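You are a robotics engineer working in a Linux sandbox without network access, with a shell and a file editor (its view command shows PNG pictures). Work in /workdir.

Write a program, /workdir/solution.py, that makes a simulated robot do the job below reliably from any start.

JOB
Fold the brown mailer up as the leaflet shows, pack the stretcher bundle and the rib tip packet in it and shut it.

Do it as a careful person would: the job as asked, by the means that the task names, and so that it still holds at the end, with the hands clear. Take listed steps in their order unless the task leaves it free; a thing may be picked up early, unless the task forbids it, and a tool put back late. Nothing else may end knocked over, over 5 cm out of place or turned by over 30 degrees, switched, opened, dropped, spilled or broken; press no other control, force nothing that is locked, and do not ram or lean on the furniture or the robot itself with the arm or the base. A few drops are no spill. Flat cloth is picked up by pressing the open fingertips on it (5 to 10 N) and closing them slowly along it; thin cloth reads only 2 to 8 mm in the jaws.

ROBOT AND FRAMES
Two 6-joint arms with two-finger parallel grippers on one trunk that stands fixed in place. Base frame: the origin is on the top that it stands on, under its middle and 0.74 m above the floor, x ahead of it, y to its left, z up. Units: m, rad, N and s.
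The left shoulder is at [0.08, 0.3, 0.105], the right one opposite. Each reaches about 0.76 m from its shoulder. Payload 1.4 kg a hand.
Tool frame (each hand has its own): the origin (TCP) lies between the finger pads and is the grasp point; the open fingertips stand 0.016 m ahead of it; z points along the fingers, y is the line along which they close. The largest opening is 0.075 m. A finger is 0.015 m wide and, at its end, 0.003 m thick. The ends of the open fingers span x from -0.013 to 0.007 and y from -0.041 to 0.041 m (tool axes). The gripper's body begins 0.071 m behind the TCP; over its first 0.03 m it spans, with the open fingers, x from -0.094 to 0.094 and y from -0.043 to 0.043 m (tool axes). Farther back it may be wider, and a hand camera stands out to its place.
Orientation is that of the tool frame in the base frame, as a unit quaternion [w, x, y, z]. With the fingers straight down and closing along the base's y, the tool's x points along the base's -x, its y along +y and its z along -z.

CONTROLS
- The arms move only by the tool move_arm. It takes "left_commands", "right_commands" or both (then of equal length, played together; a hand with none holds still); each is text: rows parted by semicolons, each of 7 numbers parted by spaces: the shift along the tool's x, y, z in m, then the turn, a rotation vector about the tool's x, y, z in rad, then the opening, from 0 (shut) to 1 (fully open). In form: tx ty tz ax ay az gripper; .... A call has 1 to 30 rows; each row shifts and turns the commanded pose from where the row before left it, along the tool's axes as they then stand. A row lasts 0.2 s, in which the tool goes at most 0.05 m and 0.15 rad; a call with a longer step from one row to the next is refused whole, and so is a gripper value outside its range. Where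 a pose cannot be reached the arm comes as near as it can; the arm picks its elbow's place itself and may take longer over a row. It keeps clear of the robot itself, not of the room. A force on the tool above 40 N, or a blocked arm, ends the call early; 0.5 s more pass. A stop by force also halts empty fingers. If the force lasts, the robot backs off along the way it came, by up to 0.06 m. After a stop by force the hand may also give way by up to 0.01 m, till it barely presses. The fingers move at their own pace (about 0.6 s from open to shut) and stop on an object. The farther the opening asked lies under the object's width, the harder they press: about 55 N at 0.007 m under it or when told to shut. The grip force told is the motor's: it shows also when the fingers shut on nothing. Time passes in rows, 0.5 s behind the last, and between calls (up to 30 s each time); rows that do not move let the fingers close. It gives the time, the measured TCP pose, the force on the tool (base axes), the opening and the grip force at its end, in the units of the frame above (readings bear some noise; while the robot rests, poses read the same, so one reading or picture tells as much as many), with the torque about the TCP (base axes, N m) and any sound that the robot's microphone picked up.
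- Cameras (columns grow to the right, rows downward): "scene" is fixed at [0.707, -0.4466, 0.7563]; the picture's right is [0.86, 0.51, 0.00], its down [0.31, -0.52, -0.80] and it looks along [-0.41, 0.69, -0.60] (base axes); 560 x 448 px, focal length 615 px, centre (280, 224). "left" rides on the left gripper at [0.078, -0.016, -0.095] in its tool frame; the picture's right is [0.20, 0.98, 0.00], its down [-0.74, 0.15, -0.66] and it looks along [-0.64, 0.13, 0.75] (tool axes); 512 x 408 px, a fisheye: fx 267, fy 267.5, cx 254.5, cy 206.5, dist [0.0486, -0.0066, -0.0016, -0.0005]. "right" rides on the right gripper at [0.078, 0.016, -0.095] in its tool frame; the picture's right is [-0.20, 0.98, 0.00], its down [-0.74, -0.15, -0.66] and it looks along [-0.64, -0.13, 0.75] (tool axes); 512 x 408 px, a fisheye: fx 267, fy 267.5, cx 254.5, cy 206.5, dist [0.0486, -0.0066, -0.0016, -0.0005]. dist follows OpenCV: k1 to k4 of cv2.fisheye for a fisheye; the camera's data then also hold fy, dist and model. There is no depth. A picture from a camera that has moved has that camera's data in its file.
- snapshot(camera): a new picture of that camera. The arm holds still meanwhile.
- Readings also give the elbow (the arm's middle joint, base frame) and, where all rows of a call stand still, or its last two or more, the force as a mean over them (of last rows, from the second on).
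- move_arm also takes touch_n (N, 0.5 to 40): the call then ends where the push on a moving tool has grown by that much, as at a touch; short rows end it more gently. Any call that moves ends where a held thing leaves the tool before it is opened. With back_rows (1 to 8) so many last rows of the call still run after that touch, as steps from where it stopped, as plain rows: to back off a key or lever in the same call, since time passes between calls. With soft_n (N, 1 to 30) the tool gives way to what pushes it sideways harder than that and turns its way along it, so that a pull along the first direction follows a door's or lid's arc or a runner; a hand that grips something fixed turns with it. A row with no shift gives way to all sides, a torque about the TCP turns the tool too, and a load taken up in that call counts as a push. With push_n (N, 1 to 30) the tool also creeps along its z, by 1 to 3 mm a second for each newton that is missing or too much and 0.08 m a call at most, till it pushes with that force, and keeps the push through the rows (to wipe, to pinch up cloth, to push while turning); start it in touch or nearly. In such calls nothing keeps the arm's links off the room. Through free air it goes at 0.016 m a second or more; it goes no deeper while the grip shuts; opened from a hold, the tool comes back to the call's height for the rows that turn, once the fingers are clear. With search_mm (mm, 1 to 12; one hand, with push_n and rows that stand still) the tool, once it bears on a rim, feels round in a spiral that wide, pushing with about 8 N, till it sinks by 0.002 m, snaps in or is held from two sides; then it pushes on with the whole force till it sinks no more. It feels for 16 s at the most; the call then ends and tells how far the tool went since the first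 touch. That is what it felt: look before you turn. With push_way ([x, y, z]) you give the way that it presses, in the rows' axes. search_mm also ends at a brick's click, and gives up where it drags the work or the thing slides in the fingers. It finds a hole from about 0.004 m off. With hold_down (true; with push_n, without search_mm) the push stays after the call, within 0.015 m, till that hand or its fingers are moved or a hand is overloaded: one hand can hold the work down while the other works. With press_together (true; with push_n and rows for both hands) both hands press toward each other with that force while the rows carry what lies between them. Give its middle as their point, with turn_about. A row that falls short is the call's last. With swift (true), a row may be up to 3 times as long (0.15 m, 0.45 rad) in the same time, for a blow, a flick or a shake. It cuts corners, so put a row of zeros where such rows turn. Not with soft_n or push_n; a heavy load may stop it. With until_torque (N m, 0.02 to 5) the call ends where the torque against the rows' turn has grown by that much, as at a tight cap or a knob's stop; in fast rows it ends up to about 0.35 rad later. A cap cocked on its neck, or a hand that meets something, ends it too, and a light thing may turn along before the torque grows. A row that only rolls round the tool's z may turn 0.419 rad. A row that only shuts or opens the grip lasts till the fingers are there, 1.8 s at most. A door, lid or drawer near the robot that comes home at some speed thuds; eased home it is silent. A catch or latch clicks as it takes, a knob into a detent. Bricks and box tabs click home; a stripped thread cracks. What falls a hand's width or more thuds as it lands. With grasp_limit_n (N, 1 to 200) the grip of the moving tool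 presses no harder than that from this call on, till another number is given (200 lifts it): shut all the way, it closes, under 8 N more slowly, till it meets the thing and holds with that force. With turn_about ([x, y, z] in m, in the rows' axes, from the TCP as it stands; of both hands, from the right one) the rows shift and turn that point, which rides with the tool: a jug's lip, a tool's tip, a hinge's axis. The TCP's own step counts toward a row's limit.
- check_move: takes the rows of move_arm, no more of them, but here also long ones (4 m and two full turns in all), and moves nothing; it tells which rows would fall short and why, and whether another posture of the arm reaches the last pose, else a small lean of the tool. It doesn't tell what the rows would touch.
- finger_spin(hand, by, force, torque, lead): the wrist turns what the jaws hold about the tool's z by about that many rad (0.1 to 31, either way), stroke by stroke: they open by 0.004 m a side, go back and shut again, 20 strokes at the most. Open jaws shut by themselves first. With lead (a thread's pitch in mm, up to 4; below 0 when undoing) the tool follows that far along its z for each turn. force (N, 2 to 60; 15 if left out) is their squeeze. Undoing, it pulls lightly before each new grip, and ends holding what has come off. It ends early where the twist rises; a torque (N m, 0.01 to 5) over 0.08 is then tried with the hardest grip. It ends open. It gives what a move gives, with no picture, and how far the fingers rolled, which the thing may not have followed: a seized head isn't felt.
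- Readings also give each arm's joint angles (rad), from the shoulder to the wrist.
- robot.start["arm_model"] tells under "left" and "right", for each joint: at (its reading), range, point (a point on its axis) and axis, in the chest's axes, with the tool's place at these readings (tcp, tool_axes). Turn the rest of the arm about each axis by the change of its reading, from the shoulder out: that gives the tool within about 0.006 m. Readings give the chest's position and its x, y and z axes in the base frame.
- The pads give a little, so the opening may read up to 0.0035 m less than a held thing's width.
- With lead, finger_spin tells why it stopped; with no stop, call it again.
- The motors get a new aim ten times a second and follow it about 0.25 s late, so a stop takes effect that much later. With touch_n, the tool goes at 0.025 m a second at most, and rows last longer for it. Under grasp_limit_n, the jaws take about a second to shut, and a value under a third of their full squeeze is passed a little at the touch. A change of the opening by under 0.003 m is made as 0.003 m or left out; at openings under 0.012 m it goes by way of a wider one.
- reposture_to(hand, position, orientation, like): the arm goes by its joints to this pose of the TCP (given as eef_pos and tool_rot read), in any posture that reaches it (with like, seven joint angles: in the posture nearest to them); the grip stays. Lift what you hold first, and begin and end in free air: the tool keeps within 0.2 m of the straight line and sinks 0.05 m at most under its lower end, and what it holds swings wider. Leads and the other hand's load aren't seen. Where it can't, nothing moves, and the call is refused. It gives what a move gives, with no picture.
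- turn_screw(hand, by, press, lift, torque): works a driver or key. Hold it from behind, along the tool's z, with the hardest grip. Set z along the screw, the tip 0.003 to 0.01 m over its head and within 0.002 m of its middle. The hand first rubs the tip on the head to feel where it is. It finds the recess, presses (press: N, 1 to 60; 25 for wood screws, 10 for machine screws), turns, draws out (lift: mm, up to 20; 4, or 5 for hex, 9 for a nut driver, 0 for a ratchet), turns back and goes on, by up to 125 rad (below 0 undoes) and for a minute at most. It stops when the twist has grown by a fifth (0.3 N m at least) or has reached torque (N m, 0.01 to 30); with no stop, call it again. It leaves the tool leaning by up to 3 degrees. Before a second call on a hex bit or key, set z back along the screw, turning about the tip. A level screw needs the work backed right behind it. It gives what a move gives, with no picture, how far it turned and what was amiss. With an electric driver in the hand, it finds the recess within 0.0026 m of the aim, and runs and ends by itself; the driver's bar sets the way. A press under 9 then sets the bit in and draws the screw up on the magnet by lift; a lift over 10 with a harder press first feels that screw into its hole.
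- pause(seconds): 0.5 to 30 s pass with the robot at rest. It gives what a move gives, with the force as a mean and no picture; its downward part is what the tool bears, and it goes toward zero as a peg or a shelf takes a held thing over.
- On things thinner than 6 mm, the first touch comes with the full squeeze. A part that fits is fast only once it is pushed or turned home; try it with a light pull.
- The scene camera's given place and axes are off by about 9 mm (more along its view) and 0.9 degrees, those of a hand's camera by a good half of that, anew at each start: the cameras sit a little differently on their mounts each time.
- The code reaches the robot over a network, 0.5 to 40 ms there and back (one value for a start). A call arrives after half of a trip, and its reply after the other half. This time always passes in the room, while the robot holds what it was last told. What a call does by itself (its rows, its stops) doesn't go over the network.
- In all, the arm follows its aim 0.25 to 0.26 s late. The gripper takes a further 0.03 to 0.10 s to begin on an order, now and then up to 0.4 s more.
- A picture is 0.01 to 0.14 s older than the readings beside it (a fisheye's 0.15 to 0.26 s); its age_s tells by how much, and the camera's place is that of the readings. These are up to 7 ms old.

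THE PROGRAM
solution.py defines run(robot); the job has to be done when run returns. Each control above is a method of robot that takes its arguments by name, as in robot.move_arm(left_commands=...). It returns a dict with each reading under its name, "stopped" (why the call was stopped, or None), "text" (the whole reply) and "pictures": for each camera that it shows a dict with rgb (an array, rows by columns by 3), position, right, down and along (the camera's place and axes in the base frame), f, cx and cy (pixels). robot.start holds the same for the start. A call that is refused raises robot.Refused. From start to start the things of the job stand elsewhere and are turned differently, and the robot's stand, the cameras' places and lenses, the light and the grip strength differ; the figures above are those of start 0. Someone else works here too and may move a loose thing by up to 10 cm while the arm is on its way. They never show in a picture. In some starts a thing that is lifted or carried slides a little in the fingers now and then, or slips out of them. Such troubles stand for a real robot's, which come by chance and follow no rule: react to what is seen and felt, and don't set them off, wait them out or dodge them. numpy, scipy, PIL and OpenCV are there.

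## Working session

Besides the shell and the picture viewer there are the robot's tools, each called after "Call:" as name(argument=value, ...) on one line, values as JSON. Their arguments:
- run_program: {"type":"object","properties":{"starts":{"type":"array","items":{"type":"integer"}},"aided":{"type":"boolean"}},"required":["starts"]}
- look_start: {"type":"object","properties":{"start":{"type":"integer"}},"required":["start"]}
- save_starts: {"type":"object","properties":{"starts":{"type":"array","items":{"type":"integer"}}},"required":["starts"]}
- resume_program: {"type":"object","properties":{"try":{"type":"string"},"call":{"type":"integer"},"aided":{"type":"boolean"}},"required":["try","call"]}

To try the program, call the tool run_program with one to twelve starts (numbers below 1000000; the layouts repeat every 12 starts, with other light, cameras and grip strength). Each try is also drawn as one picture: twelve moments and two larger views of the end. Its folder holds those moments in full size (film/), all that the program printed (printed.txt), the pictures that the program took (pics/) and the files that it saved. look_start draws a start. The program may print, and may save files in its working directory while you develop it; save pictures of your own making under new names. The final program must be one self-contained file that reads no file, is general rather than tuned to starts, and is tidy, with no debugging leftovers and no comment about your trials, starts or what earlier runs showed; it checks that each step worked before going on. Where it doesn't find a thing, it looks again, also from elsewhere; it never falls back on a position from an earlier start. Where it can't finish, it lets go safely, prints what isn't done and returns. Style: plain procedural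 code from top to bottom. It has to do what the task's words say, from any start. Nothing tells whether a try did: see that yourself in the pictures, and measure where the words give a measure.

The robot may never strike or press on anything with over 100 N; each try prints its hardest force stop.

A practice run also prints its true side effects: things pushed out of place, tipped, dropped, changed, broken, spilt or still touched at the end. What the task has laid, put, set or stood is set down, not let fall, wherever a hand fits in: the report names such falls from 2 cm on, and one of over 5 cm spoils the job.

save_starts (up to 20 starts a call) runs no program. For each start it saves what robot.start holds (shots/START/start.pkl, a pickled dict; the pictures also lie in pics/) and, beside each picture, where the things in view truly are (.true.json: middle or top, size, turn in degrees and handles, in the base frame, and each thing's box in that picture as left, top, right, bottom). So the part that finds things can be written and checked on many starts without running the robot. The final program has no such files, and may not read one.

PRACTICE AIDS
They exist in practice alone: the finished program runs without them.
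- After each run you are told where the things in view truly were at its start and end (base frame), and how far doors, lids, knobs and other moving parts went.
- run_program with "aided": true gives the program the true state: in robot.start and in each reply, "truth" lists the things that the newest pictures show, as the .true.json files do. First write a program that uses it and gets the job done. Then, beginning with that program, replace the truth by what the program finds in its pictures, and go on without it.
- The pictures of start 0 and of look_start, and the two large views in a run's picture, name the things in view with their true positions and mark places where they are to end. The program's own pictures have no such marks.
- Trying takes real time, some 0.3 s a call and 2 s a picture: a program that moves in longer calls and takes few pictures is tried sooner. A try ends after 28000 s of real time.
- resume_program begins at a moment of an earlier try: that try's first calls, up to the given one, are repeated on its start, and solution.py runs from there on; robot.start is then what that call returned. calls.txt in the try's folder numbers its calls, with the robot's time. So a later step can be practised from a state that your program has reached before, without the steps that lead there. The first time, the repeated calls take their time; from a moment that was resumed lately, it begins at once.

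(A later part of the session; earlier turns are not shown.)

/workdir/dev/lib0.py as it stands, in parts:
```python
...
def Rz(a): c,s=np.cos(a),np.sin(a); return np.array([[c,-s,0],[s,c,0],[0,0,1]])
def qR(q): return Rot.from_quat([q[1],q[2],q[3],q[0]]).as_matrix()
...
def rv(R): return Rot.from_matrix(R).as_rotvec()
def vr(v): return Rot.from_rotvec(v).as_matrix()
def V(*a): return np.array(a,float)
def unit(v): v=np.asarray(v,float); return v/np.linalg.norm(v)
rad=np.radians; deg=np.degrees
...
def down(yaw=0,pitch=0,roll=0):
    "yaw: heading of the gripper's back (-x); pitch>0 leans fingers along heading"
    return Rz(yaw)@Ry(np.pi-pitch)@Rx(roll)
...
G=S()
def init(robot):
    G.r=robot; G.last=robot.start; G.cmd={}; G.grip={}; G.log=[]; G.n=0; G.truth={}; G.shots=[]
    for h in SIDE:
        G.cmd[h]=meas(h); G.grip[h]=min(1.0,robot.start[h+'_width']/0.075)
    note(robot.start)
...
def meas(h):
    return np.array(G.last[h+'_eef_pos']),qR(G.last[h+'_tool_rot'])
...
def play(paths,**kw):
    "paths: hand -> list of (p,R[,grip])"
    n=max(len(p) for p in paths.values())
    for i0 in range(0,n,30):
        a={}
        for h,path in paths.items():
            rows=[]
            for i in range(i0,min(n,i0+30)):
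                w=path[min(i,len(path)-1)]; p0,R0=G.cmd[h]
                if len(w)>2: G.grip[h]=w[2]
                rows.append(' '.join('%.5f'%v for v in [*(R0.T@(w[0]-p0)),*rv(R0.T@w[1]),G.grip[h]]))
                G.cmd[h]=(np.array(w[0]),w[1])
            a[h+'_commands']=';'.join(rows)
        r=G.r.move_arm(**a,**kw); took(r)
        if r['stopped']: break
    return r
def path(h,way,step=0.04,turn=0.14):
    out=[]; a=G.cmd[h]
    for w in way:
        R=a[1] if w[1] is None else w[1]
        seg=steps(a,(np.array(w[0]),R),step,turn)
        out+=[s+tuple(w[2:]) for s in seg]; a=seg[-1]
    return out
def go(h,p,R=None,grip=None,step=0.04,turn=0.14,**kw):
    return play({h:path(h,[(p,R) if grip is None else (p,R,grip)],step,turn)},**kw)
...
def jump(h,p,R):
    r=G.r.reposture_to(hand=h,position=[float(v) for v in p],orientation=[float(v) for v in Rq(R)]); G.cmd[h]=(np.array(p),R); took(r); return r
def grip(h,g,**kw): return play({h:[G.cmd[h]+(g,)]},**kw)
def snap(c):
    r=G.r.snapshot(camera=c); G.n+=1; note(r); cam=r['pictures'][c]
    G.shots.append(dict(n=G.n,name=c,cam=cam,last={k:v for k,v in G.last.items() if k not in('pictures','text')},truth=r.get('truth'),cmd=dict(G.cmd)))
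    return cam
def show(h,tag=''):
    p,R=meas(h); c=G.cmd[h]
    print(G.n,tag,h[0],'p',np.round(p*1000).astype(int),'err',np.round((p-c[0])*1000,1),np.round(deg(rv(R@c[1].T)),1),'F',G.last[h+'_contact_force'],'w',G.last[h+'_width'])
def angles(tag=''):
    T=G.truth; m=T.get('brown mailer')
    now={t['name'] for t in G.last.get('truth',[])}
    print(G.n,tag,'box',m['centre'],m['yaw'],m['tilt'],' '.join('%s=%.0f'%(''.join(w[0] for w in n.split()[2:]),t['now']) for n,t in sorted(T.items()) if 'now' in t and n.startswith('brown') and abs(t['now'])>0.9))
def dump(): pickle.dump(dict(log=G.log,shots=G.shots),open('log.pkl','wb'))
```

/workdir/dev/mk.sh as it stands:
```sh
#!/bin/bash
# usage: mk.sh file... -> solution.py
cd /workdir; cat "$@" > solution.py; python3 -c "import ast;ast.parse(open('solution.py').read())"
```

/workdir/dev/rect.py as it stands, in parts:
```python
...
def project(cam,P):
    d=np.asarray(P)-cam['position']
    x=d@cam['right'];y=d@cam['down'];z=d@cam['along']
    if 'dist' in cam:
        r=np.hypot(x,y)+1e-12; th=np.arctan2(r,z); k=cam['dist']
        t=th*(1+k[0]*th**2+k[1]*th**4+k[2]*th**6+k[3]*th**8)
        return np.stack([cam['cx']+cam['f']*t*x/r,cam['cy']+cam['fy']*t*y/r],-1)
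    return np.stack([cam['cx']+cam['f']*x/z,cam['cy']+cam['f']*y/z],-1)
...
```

```bash
cd /workdir; head -24 runs/004_start5/printed.txt | cut -c1-260; ls runs/004_start5 runs/004_start5/pics | tr '\n' ' '; cat > dev/mont.py <<'EOF'
import sys,glob
from PIL import Image, ImageDraw
# mont.py out cols scale files...
out,cols,sc=sys.argv[1],int(sys.argv[2]),float(sys.argv[3]); fs=sys.argv[4:]
ims=[Image.open(f).convert('RGB') for f in fs]
w=int(max(i.width for i in ims)*sc);h=int(max(i.height for i in ims)*sc)
W=Image.new('RGB',(w*cols,h*((len(ims)+cols-1)//cols)))
for k,(i,f) in enumerate(zip(ims,fs)):
    i=i.resize((int(i.width*sc),int(i.height*sc)),Image.LANCZOS); ImageDraw.Draw(i).text((3,3),f.split('/')[-1],fill=(255,0,0))
    W.paste(i,((k%cols)*w,(k//cols)*h))
W.save(out)
EOF
python3 dev/mont.py pics/m.png 3 1 $(ls runs/004_start5/pics/*.png | grep -v 000_)
```

```text
fk err [ 0.00728774 -0.1405106  -0.57930714] [-0.0381658   0.02784992 -0.05350948]
fk err [0.40361465 0.06202525 0.14454773] [ 0.02860819 -0.02886816  0.10663519]
1  r p [ 302 -148  139] err [ 1.9  2.2 -0.8] [0.7 0.4 0.1] F [4.8, 2.4, 2.4] w 0.0749
3  l p [220 199 141] err [ 0.3 -1.4  0.8] [-0.4  0.4  0.8] F [-0.1, 0.6, 0.0] w 0.0749
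(array([ 1.06872251, -0.20546125,  1.98925779,  1.35779611,  1.57079633,
       -0.15300796]), np.float64(0.17820389119006053))
5  l p [148 149 131] err [-1.9 -0.9  0.9] [0.2 0.4 0.7] F [2.7, -2.6, 1.8] w 0.0749
(array([ 1.66672296, -0.33798383,  2.08454027,  1.39503621,  1.57079633,
       -0.07860629]), np.float64(0.14096378720153524))
7  l p [ 47 155 132] err [-2.6 -4.7  1.7] [-0.6  0.4  0.2] F [2.0, -3.3, 1.6] w 0.0749
(array([0.19727336, 0.06987456, 1.93632834, 1.56426753, 1.4878697 ,
       0.17920312]), np.float64(-0.028267527834084705))
  ! 9 left hand out of reach, approached as far as the arm can row 12 (row 12: joint 4 at its end (1 is at the shoulder); short by 0.015 m and 0.14 rad)
9  l p [175 236 117] err [-24.6 -14.1  -2.7] [ -3.2  -3.3 -16. ] F [-3.1, 0.4, -0.9] w 0.0749
(array([ 1.78466383,  0.05732391,  1.93635936,  1.45175247,  1.88894778,
       -0.78421548]), np.float64(0.08424752809224634))
  ! 11 left hand out of reach, approached as far as the arm can row 14 (row 14: the arm would meet the robot's body; short by 0.006 m and 0.087 rad)
11  l p [ 80 154 120] err [-20.4  54.3   0. ] [-3.8 -1.1 30. ] F [1.0, 0.4, -0.5] w 0.0749
(array([ 1.37074979, -0.24386587,  1.87615214,  1.51614189,  1.30908414,
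       -1.59720955]), np.float64(0.01985811278627936))
13  l p [ 79 153 160] err [-21.4  53.3   0.2] [-4.2 -1.5 29.3] F [-2.3, -1.2, 2.2] w 0.0749
  ! 15 left hand out of reach, approached as far as the arm can row 13 (row 13: the arm would meet the robot's body; short by 0.009 m and 0.122 rad)
15  l p [135 260 117] err [-115.4   59.7   17.1] [-10.   -3.8 -17.2] F [-1.0, -1.4, 1.6] w 0.0
18  l p [135 259 116] err [-116.9   59.3   16.5] [-10.   -3.5 -17.1] F [-0.9, -0.9, 0.1] w 0.0
runs/004_start5: calls.txt film film.png log.pkl pics printed.txt solution.py  runs/004_start5/pics: 000_left.json 000_left.png 000_right.json 000_right.png 000_scene.json 000_scene.png 002_right.json 002_right.png 004_left.json 004_left.png 006_left.json 006_left.png 008_left.json 008_left.png 011_left.json 011_left.png 013_left.json 013_left.png 016_left.json 016_left.png 018_left.json 018_left.png 019_scene.json 019_scene.png 069_left.json 069_left.png 070_scene.json 070_scene.png 077_scene.json 077_scene.png 
```

View /workdir/pics/m.png

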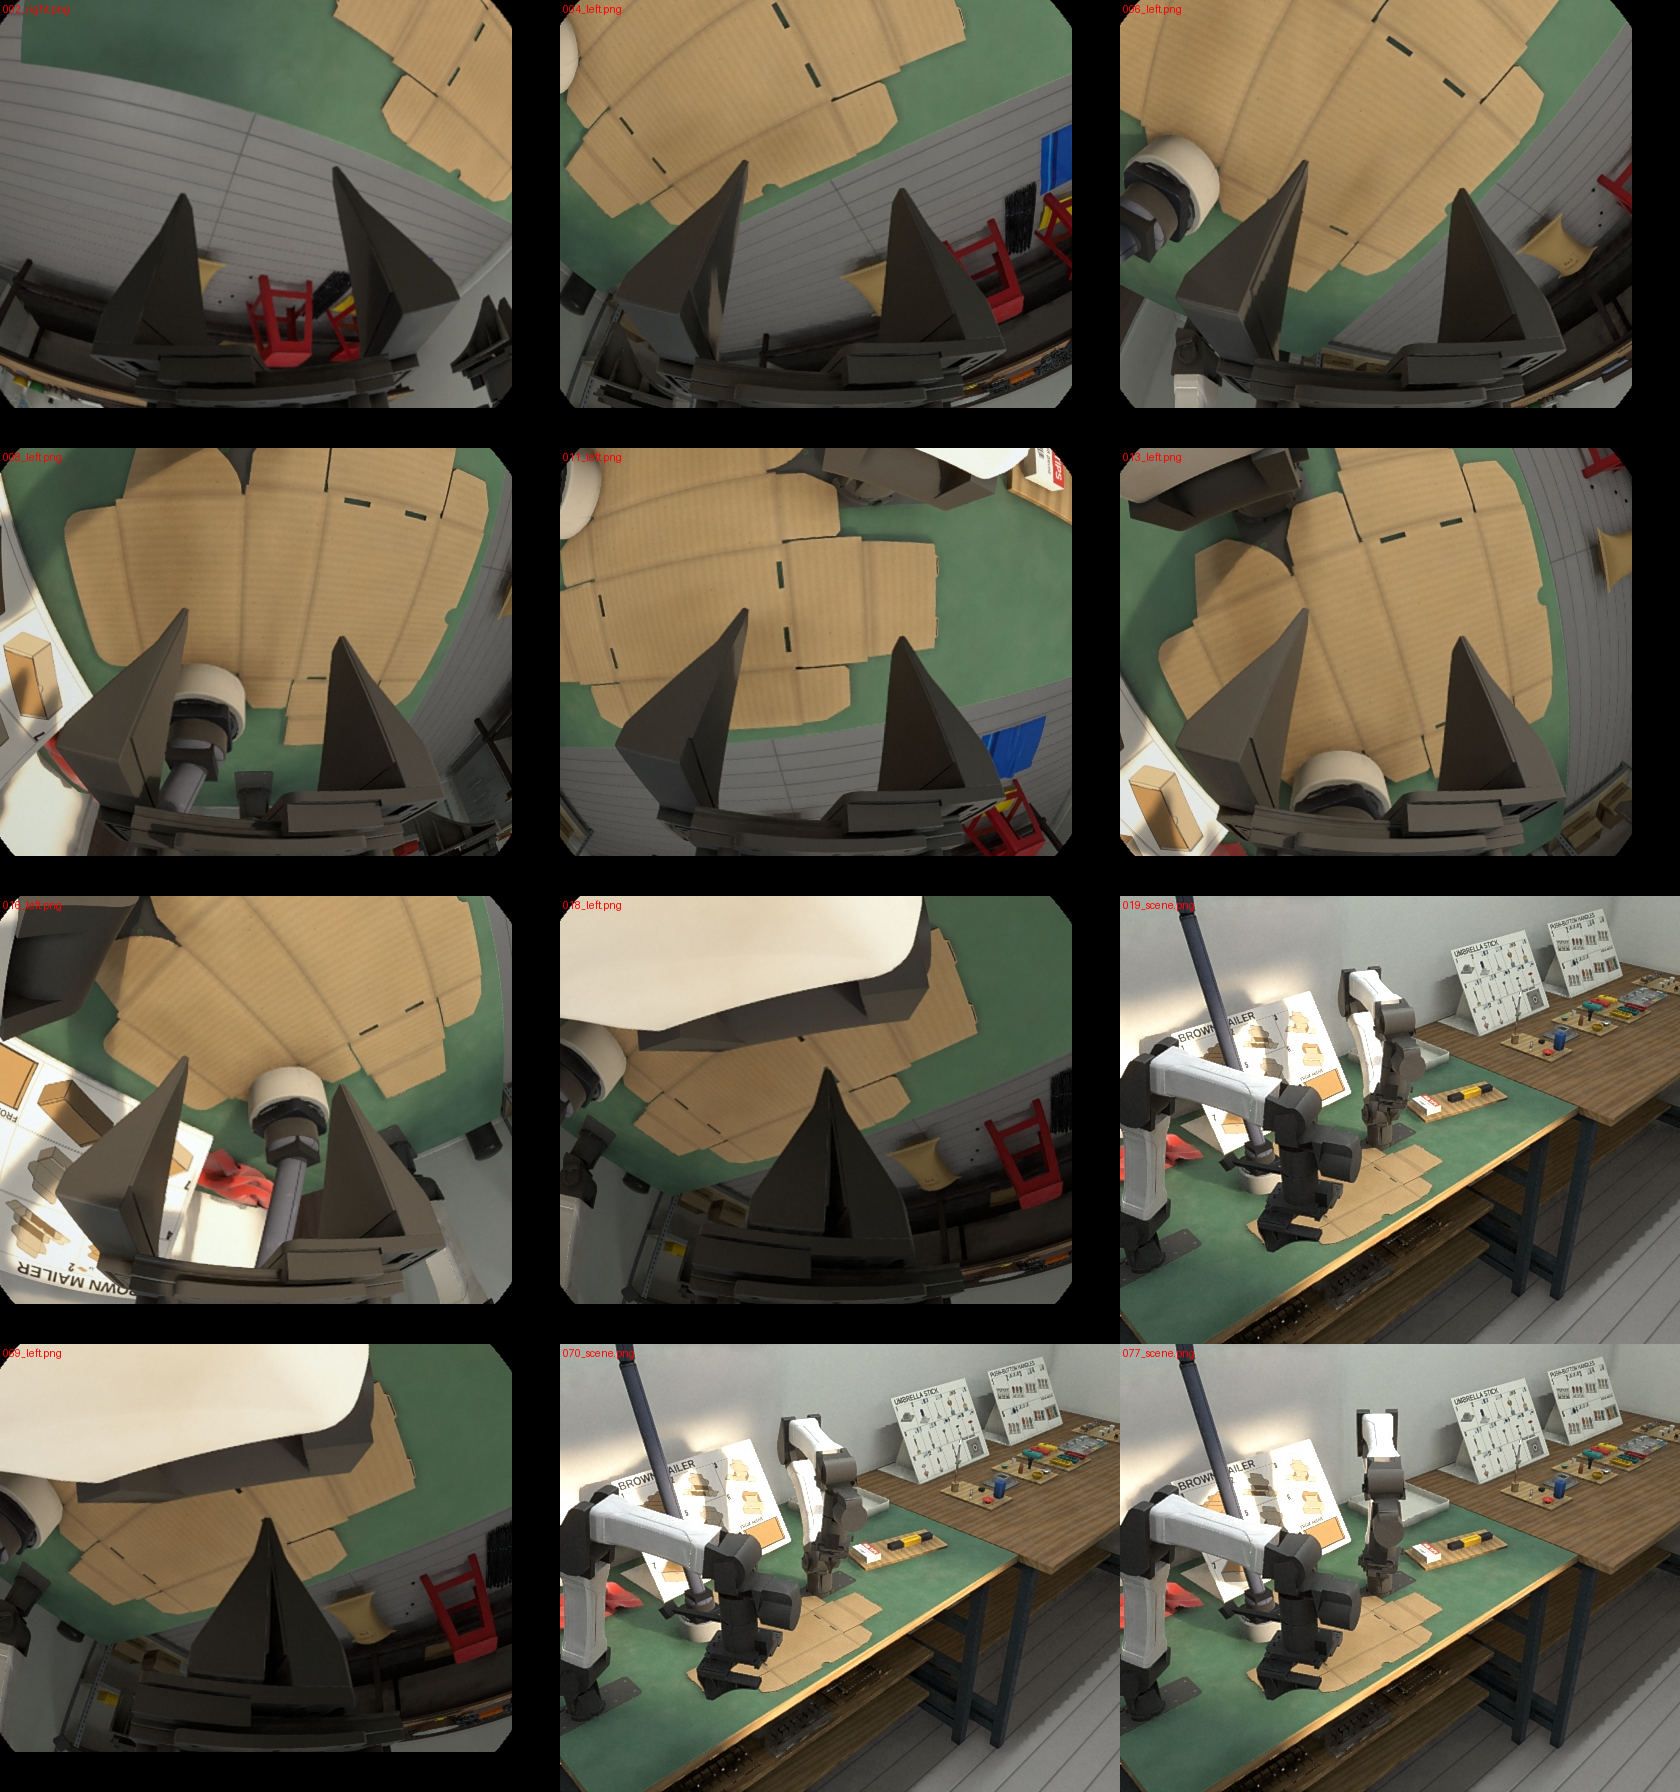

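```bash
cd /workdir/dev; cat > r2.py <<'EOF'
from lib0 import *
from rect import project
L=pickle.load(open('../runs/004_start5/log.pkl','rb'))
yaw=rad(86.7); c=V(0.166,0.118,0.003)
def boxview(cam,res=0.0007):
    A,B=np.meshgrid(np.arange(0.14,-0.31,-res),np.arange(0.26,-0.26,-res),indexing='ij')
    P=c+A[...,None]*V(np.sin(yaw),-np.cos(yaw),0)+B[...,None]*V(np.cos(yaw),np.sin(yaw),0)
    uv=project(cam,P).astype(np.float32)
    im=cv2.remap(cam['rgb'],uv[...,0],uv[...,1],cv2.INTER_CUBIC).copy()
    for a in (0.117,0.054,-0.054,-0.117,-0.223): cv2.line(im,(0,int((0.14-a)/res)),(2000,int((0.14-a)/res)),(255,0,0),1)
    for b in (0.1005,0.164,0.233):
        for s in (1,-1): cv2.line(im,(int((0.26-s*b)/res),0),(int((0.26-s*b)/res),2000),(255,0,0),1)
    return im
S=L['shots']
W=np.vstack([np.hstack([boxview(S[i]['cam']) for i in (3,4)]),np.hstack([boxview(S[i]['cam']) for i in (5,6)])])
cv2.imwrite('../pics/m.png',W[...,::-1])
EOF
python3 r2.py
```

```text
(no output)
```

View /workdir/pics/m.png

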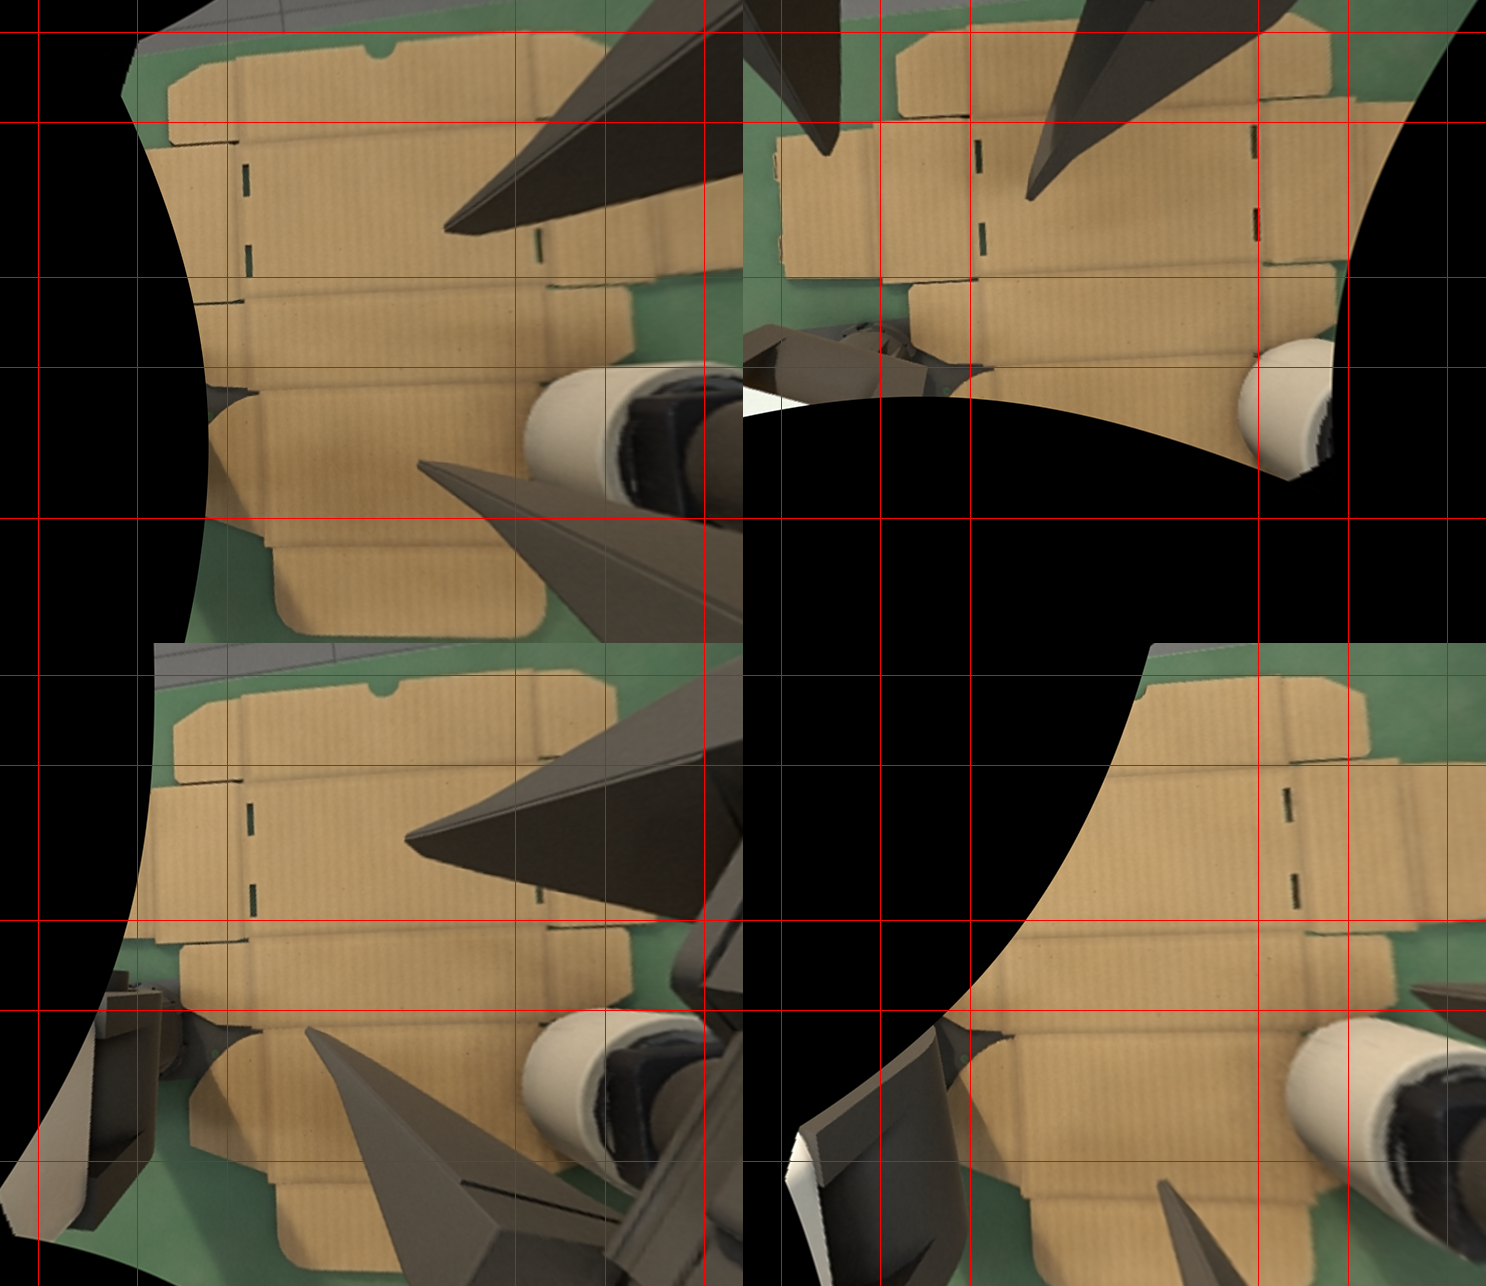

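```bash
cd /workdir/dev; cat > hinge.py <<'EOF'
from lib0 import *
from collections import defaultdict
D=defaultdict(list)
for s in range(12):
    T={}
    for c in ['scene','left','right']:
        for t in json.load(open(f'../shots/{s}/pics/000_{c}.true.json'))['things']: T[t['name']]=t
    m=T['brown mailer']; c=np.array(m['centre'][:2]); th=rad(m['yaw']-90)
    # refine yaw from front/back wall & outer walls
    es=[]
    for n,t in T.items():
        if 'pivot' in t and ('outer' in n or 'inner' in n or 'top' in n):
            d=Rz(-th)[:2,:2]@(np.array(t['centre'][:2])-c); es.append(np.arctan(-d[0]/d[1]))
    th+=np.mean(es)
    for n,t in T.items():
        if 'pivot' in t and n.startswith('brown'):
            f=lambda p:(Rz(-th)[:2,:2]@(np.array(p[:2])-c))*1000*[1,-1 if 'left' in n else 1]
            k=n.replace('left ','').replace('right ','')
            D[k].append(np.r_[f(t['pivot']),f(t['centre']),f(t['handles'][0]) if 'handles' in t else [0,0]])
for k,v in D.items(): print(k,len(v),np.mean(v,0).round(1),np.std(v,0).max().round(1))
EOF
python3 hinge.py
```

```text
brown mailer front ear 21 [ 86.5  97.4  84.4 121.4  80.4 139.3] 0.5
brown mailer wall top 17 [0.000e+00 1.637e+02 1.000e-01 1.674e+02 0.000e+00 0.000e+00] 0.4
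brown mailer outer wall 20 [1.000e-01 1.008e+02 1.000e-01 1.324e+02 0.000e+00 0.000e+00] 0.4
brown mailer inner wall 20 [1.000e-01 1.707e+02 1.000e-01 2.017e+02 2.000e-01 2.249e+02] 0.4
brown mailer back ear 15 [-86.2  97.3 -84.  121.3 -80.2 139.3] 0.4
brown mailer front wall 10 [54.1  0.  85.4 -0.1  0.   0. ] 0.4
brown mailer back wall 10 [-54.    0.1 -85.7  -0.1   0.    0. ] 0.4
brown mailer lid wing 10 [-167.7   89.4 -169.5  112.5 -180.1  135.4] 0.5
brown mailer lid 4 [-1.169e+02  1.000e-01 -1.694e+02 -1.000e-01  0.000e+00  0.000e+00] 0.5
```

```bash
cd /workdir/dev; cat > vis0.py <<'EOF'
from scipy.ndimage import map_coordinates
T_CARD=0.003
def mirror(P): return [(x,-y) for x,y in P[::-1]]
def flipx(P): return [(-x,y) for x,y in P[::-1]]
def build_panels():
    ear=[(55.5,97.3),(114,97.3),(114,100),(111.5,126),(96,145.3),(59,145.3),(55.5,141)]
    notch=[(116.5-11*np.cos(a),11*np.sin(a)) for a in np.linspace(-np.pi/2,np.pi/2,7)]
    P={'base':(None,None,None,[(-54,-100.7),(54,-100.7),(54,100.7),(-54,100.7)]),
       'fw':('base',(54,0),(0,-1),[(54,-97.3),(116.5,-97.3)]+notch+[(116.5,97.3),(54,97.3)]),
       'bw':('base',(-54,0),(0,1),[(-117,-97.3),(-54,-97.3),(-54,97.3),(-117,97.3)]),
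       'l':('bw',(-117,0),(0,1),[(-222,-89.4),(-117,-89.4),(-117,89.4),(-222,89.4)]),
       'lt':('l',(-222,0),(0,1),[(-222,-86.5),(-222,86.5),(-262,86.5),(-271,84),(-277.5,77.5),(-280,68.5),(-280,-68.5),(-277.5,-77.5),(-271,-84),(-262,-86.5)])}
    half={'fe':('fw',97.3,ear),'be':('bw',97.3,flipx(ear)),
          'ow':('base',100.7,[(-54,100.7),(54,100.7),(54,163.7),(-54,163.7)]),
          'wt':('ow',163.7,[(-54,163.7),(54,163.7),(54,170.7),(-54,170.7)]),
          'iw':('wt',170.7,[(-50,170.7),(50,170.7),(50,231),(-50,231)]),
          'lw':('l',89.4,[(-218,89.4),(-120,89.4),(-123,108),(-132,125),(-146,138),(-164,145),(-198,145)])}
    for s,sg in (('r',1),('l',-1)):
        for k,(par,y,poly) in half.items():
            P[s+k]=(s+par if par in half else par,(0,sg*y),(sg,0),poly if sg>0 else mirror(poly))
    return {k:(par,None if o is None else V(o[0]/1000,o[1]/1000,T_CARD/2),None if a is None else V(*a,0),np.array(poly)/1000) for k,(par,o,a,poly) in P.items()}
PANELS=build_panels()
def panel_frames(ang):
    F={}
    for k,(par,o,a,_) in PANELS.items():
        if par is None: F[k]=(np.eye(3),np.zeros(3)); continue
        R=vr(a*rad(ang.get(k,0.0))); Rp,tp=F[par]
        F[k]=(Rp@R,tp+Rp@(o-R@o))
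    return F
def lens(cam,d):
    x,y,z=d[...,0],d[...,1],d[...,2]
    if 'dist' in cam:
        r=np.hypot(x,y)+1e-12; th=np.arctan2(r,z); k=cam['dist']; t2=th*th
        t=th*(1+t2*(k[0]+t2*(k[1]+t2*(k[2]+t2*k[3]))))+np.where(th>1.45,10,0)
        return np.stack([cam['cx']+cam['f']*t*x/r,cam['cy']+cam['fy']*t*y/r],-1)
    z=np.maximum(z,1e-3)
    return np.stack([cam['cx']+cam['f']*x/z,cam['cy']+cam['f']*y/z],-1)
def cam_pose(cam): return np.array(cam['position']),np.column_stack([cam['right'],cam['down'],cam['along']])
def inside(poly,p):
    a=poly[:,None,:]; b=np.roll(poly,-1,0)[:,None,:]; x,y=p[None,:,0],p[None,:,1]
    c=((a[...,1]>y)!=(b[...,1]>y))&(x<a[...,0]+(y-a[...,1])*(b[...,0]-a[...,0])/(b[...,1]-a[...,1]+1e-12))
    return c.sum(0)%2==1
def flat_outline(step=0.004):
    pts=[];nrm=[]
    for k,(_,_,_,poly) in PANELS.items():
        for a,b in zip(poly,np.roll(poly,-1,0)):
            n=max(1,int(np.linalg.norm(b-a)/step)); t=unit(b-a)
            for i in range(n): pts.append(a+(b-a)*(i+0.5)/n); nrm.append((t[1],-t[0]))
    pts=np.array(pts);nrm=np.array(nrm); keep=np.ones(len(pts),bool)
    for _,_,_,poly in PANELS.values():
        for d in (0.001,0.005): keep&=~inside(poly,pts+d*nrm)
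    return pts[keep],nrm[keep]
OUT_P,OUT_N=flat_outline()
def sample(img,uv):
    uv=uv.astype(np.float32)
    return cv2.remap(img,uv[...,0],uv[...,1],cv2.INTER_LINEAR,borderValue=0)
def fit_flat(cam,p,R,spans=(24,16,10,6,4,3),prior=(0.02,0.08)):
    "camera pose (p,R) in the box frame refined on the card/table outline"
    img=cv2.GaussianBlur(cam['rgb'].astype(np.float32),(0,0),0.7); p0,R0=p.copy(),R.copy()
    for span in spans:
        seen=((p[:2]-OUT_P)*OUT_N).sum(1)>0
        P=np.column_stack([OUT_P,np.where(seen,0.0005,T_CARD)]); T=np.column_stack([-OUT_N[:,1],OUT_N[:,0],0*OUT_N[:,0]])
        uv=lens(cam,(P-p)@R); t=lens(cam,(P+0.001*T-p)@R)-uv; t/=np.linalg.norm(t,axis=1)[:,None]+1e-9
        n=np.column_stack([-t[:,1],t[:,0]])
        s=np.arange(-span-3,span+3.01,0.5); prof=sample(img,uv[:,None]+s[None,:,None]*n[:,None])
        ch=(prof[...,0]-prof[...,1])/(prof.sum(-1)+30); red=np.log(prof[...,0]+10)
        g=red[:,4:-8]-red[:,8:-4]; ok=(ch[:,:-12]>0.03)&(ch[:,12:]<-0.03)
        g=np.where(ok,g,0); j=g.argmax(1); i=np.arange(len(j)); good=(g[i,j]>0.15)&(j>0)&(j<g.shape[1]-1)
        jj=np.clip(j,1,g.shape[1]-2); a,b,c=g[i,jj-1],g[i,jj],g[i,jj+1]
        off=s[6:-6][j]+0.5*np.clip(0.5*(a-c)/(a-2*b+c-1e-9),-0.5,0.5)
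        P,n,tg=P[good],n[good],(uv+off[:,None]*n)[good]
        for it in range(4):
            f=lambda d:((lens(cam,(P-p-d[:3])@(vr(d[3:])@R))-tg)*n).sum(1)
            r=f(np.zeros(6)); J=np.column_stack([(f(e*1e-5)-r)/1e-5 for e in np.eye(6)])
            w=1/(1+(r/max(0.7,span/4))**2); W=np.diag([1/prior[0]**2]*3+[1/prior[1]**2]*3)*9
            d=-np.linalg.solve(J.T@(J*w[:,None])+W,J.T@(w*r)+W@np.r_[p-p0,rv(R@R0.T)])
            p=p+d[:3]; R=vr(d[3:])@R
    return p,R,len(r),np.median(np.abs(r))
def draw_model(cam,p,R,ang,scale=2,col=(255,0,255)):
    im=cv2.resize(cam['rgb'],None,fx=scale,fy=scale,interpolation=cv2.INTER_CUBIC); F=panel_frames(ang)
    for k,(_,_,_,poly) in PANELS.items():
        pts=np.vstack([np.linspace(a,b,12) for a,b in zip(poly,np.roll(poly,-1,0))])
        P=np.column_stack([pts,np.full(len(pts),T_CARD/2)])@F[k][0].T+F[k][1]
        uv=(lens(cam,(P-p)@R)+0.5)*scale-0.5
        for a,b in zip(uv[:-1],uv[1:]):
            if max(np.abs(a).max(),np.abs(b).max())<700*scale: cv2.line(im,tuple((a*16).astype(int)),tuple((b*16).astype(int)),col,1,cv2.LINE_AA,4)
    return im
EOF
cat > L.py <<'EOF'
import os
_d=os.path.dirname(os.path.abspath(__file__))
for _f in ('lib0.py','vis0.py'): exec(open(os.path.join(_d,_f)).read())
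EOF
cat > r3.py <<'EOF'
from L import *
L=pickle.load(open('../runs/004_start5/log.pkl','rb'))
Rb=Rz(rad(86.7-90)); c=V(0.166,0.118,0)
res=0.0003
A,B=np.meshgrid(np.arange(0.13,-0.295,-res),np.arange(0.245,-0.02,-res),indexing='ij')
st=[]
for s in L['shots'][:7]:
    cam=s['cam']; p,R=cam_pose(cam); p=Rb.T@(p-c); R=Rb.T@R
    t=time.time(); p1,R1,n,e=fit_flat(cam,p,R,spans=(40,30,24,16,10,6,4,3,3))
    print(s['n'],n,round(e,2),((p1-p)*1000).round(1),deg(rv(R1@R.T)).round(1),round(time.time()-t,2))
    for sg in (1,-1):
        P=np.stack([A,sg*B,np.full_like(A,0.002)],-1)
        im=sample(cam['rgb'].astype(np.float32),lens(cam,(P-p1)@R1))
        d=np.linalg.norm(P-p1,axis=-1); w=((p1[2]/d)/d)**6
        ch=(im[...,0]-im[...,1])/(im.sum(-1)+30)
        w*=cv2.erode(cv2.dilate(((np.abs(ch)>0.045)&(im.sum(-1)>200)).astype(np.uint8),np.ones((25,25))),np.ones((45,45)))
        st.append((im*w[...,None],w))
M=(sum(a for a,w in st)/(sum(w for a,w in st)[...,None]+1e-9)).astype(np.uint8)
for k,(_,_,_,poly) in PANELS.items():
    q=np.column_stack([(0.245-poly[:,1])/res,(0.13-poly[:,0])/res])
    cv2.polylines(M,[(q*16).astype(np.int32)],True,(255,0,255),1,cv2.LINE_AA,4)
cv2.imwrite('../pics/m.png',M[...,::-1])
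EOF
python3 r3.py
```

```text
2 109 0.2 [-1.1 -4.6 -4.2] [0.6 0.8 1.1] 0.04
4 172 0.41 [ 8.3 -1.2 -5.1] [ 1.1  0.8 -2.3] 0.04
6 152 0.28 [ 9.5 -3.8 -5.8] [ 3.3  0.5 -1.3] 0.04
8 192 0.22 [ 8.4 -0.2 -5.8] [ 3.3 -1.7 -1.6] 0.03
10 145 0.45 [ 6.8 -4.  -3.9] [ 0.8  1.7 -2.9] 0.05
12 181 0.33 [10.8 -1.4 -4.9] [ 3.8 -0.5 -2.1] 0.05
14 196 0.39 [ 2.3  2.4 -3.3] [ 3.7 -2.7 -2. ] 0.04
```

View /workdir/pics/m.png

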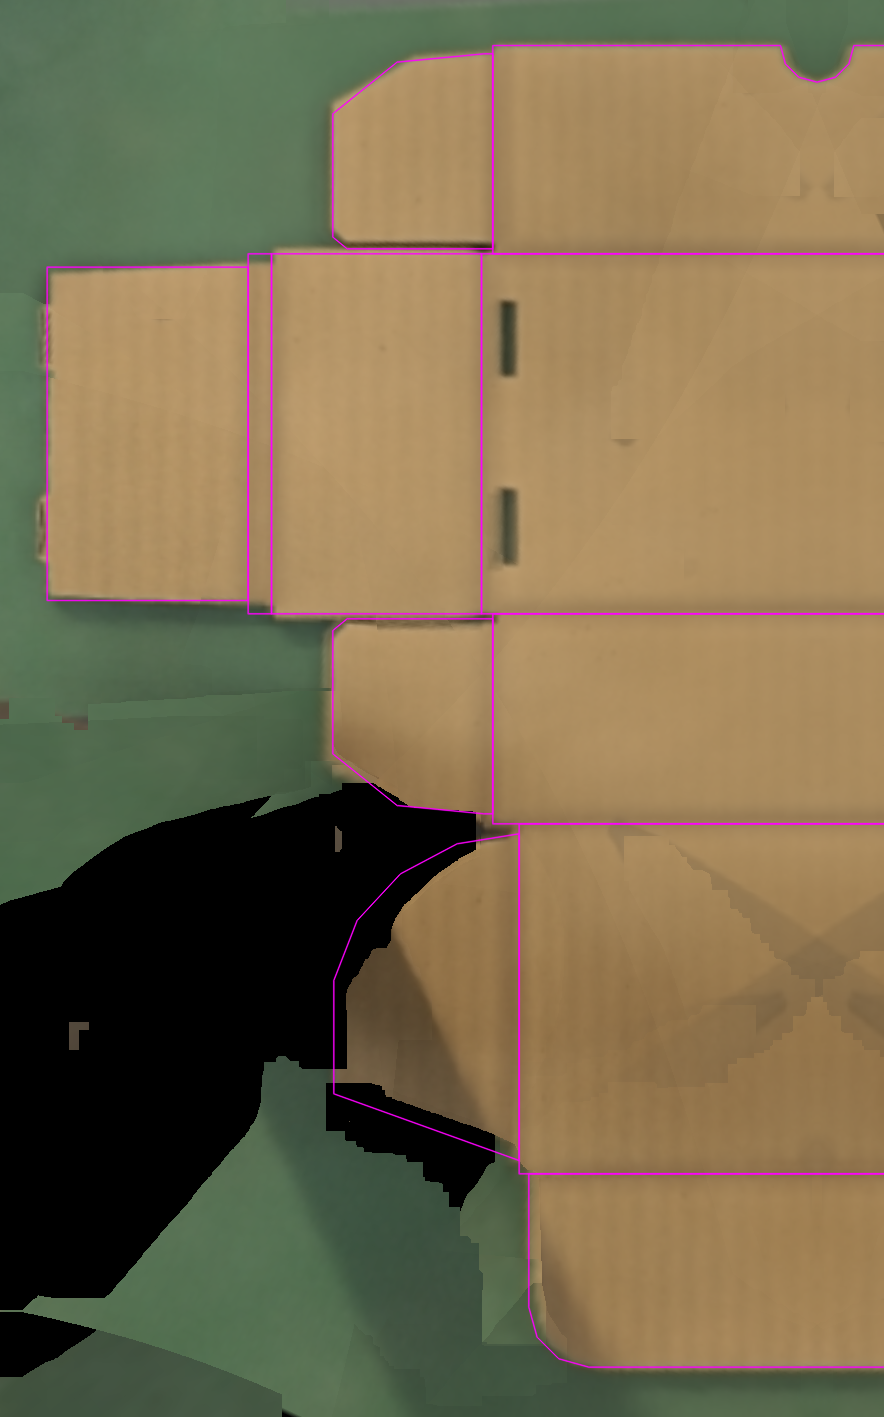

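```bash
cd /workdir/dev; cat > r4.py <<'EOF'
from L import *
ims=[]
for s in range(6):
  st=pickle.load(open(f'../shots/{s}/start.pkl','rb'))
  for h in ('left','right'):
    cam=st['pictures'][h]; p,R=cam_pose(cam); tp=np.array(st[h+'_eef_pos']); tR=qR(st[h+'_tool_rot'])
    if s<3: print(s,h,(tR.T@(p-tp)*1000).round(1),(tR.T@R).round(3).T.tolist(),cam['f'],cam['cx'],cam['cy'])
    im=cv2.resize(cam['rgb'],None,fx=2,fy=2,interpolation=cv2.INTER_CUBIC)
    im=np.clip(255*(im/255.)**0.6,0,255).astype(np.uint8)
    for y in (-0.0375,0.0375,-0.0405,0.0405):
        for x,z in ((0,0.016),(0.007,0.016),(-0.013,0.016),(0,0)):
            uv=lens(cam,(tp+tR@V(x,y,z)-p)@R)*2
            cv2.circle(im,tuple(uv.astype(int)),2,(255,0,0) if x==0 else (0,0,255),-1)
    ims.append(im[260:500,260:780])
W=np.vstack([np.hstack(ims[i*2:i*2+2]) for i in range(6)])
cv2.imwrite('../pics/m.png',W[:960,:,::-1])
EOF
python3 r4.py
```

```text
0 left [ 78.1 -15.7 -94.6] [[0.202, 0.979, 0.002], [-0.74, 0.154, -0.655], [-0.642, 0.131, 0.756]] 267.0 254.5 206.5
0 right [ 77.5  15.6 -96. ] [[-0.204, 0.979, 0.003], [-0.74, -0.152, -0.656], [-0.641, -0.136, 0.755]] 267.0 254.5 206.5
1 left [ 77.7 -16.8 -94.8] [[0.202, 0.979, 0.001], [-0.739, 0.153, -0.656], [-0.643, 0.131, 0.755]] 267.0 254.5 206.5
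1 right [ 77.3  16.4 -95.9] [[-0.203, 0.979, 0.002], [-0.739, -0.152, -0.656], [-0.642, -0.135, 0.754]] 267.0 254.5 206.5
2 left [ 78.6 -15.7 -94.5] [[0.204, 0.979, 0.002], [-0.737, 0.155, -0.658], [-0.644, 0.132, 0.754]] 267.0 254.5 206.5
2 right [ 77.7  15.6 -95.7] [[-0.202, 0.979, 0.001], [-0.738, -0.152, -0.657], [-0.643, -0.133, 0.754]] 267.0 254.5 206.5
```

View /workdir/pics/m.png

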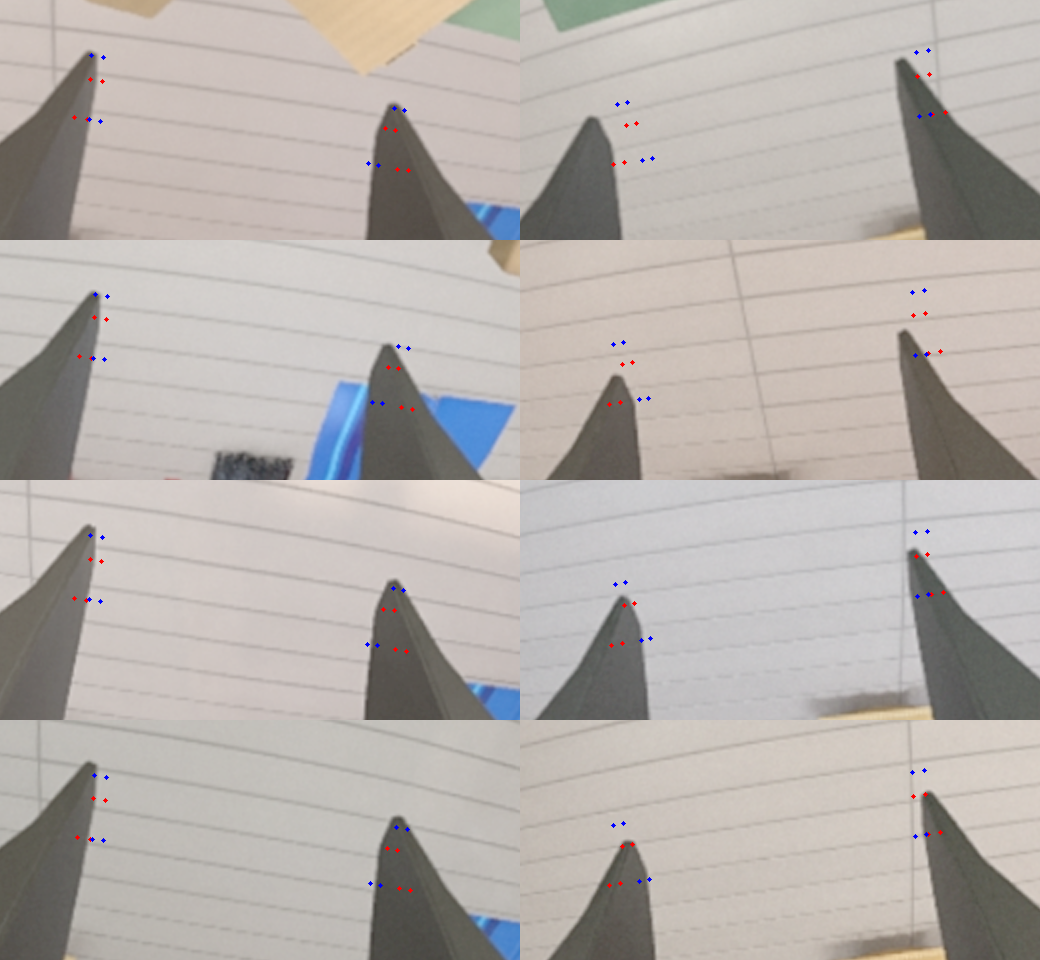

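```bash
cd /workdir; python3 - <<'EOF'
s=open('dev/lib0.py').read()
s=s.replace("""        if r['stopped']: break
""","""        short=[h for h in paths if any(k.startswith(h) and 'reach' in k for k in r)]
        if r['stopped'] or short:
            for h in paths: G.cmd[h]=meas(h)
            break
""")
open('dev/lib0.py','w').write(s)
EOF
cat > dev/e2.py <<'EOF'
def run(robot):
    init(robot)
    try:
        jump('right',V(0.30,-0.2,0.12),down(rad(30)))
        jump('left',V(0.16,0.15,0.05),down(rad(-55),rad(-15))); show('left')
        for g in (1,0.66,0.33,0): grip('left',g); snap('left')
        go('left',V(0.22,0.17,0.06),down(rad(-40))); show('left')
        for d in [V(0.002,0,0)]*3+[V(-0.002,0,0)]*6+[V(0,0.002,0)]*3+[V(0,-0.002,0)]*6+[V(0,0,0.002)]*3+[V(0,0,-0.002)]*6:
            go('left',G.cmd['left'][0]+d); show('left')
        go('left',V(0.17,0.12,0.034),down(rad(-55))); show('left')
        for i in range(9):
            go('left',G.cmd['left'][0]+V(0,0,-0.004)); show('left')
        snap('left')
        for i in range(6):
            go('left',G.cmd['left'][0]+V(0.01,-0.02,0),step=0.01); show('left'); angles()
        snap('scene')
        go('left',G.cmd['left'][0]+V(0,0,0.05)); show('left')
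        go('left',V(0.25,0.1,0.07),down(rad(-90),rad(30)),1); show('left')
        for R in (down(rad(90)),down(rad(0)),down(rad(45))):
            go('right',V(0.25,-0.08,0.07),R,1); show('right'); snap('left')
            grip('right',0); snap('left')
        snap('scene')
    finally: dump()
EOF
dev/mk.sh dev/lib0.py dev/e2.py
```

```text
(no output)
```

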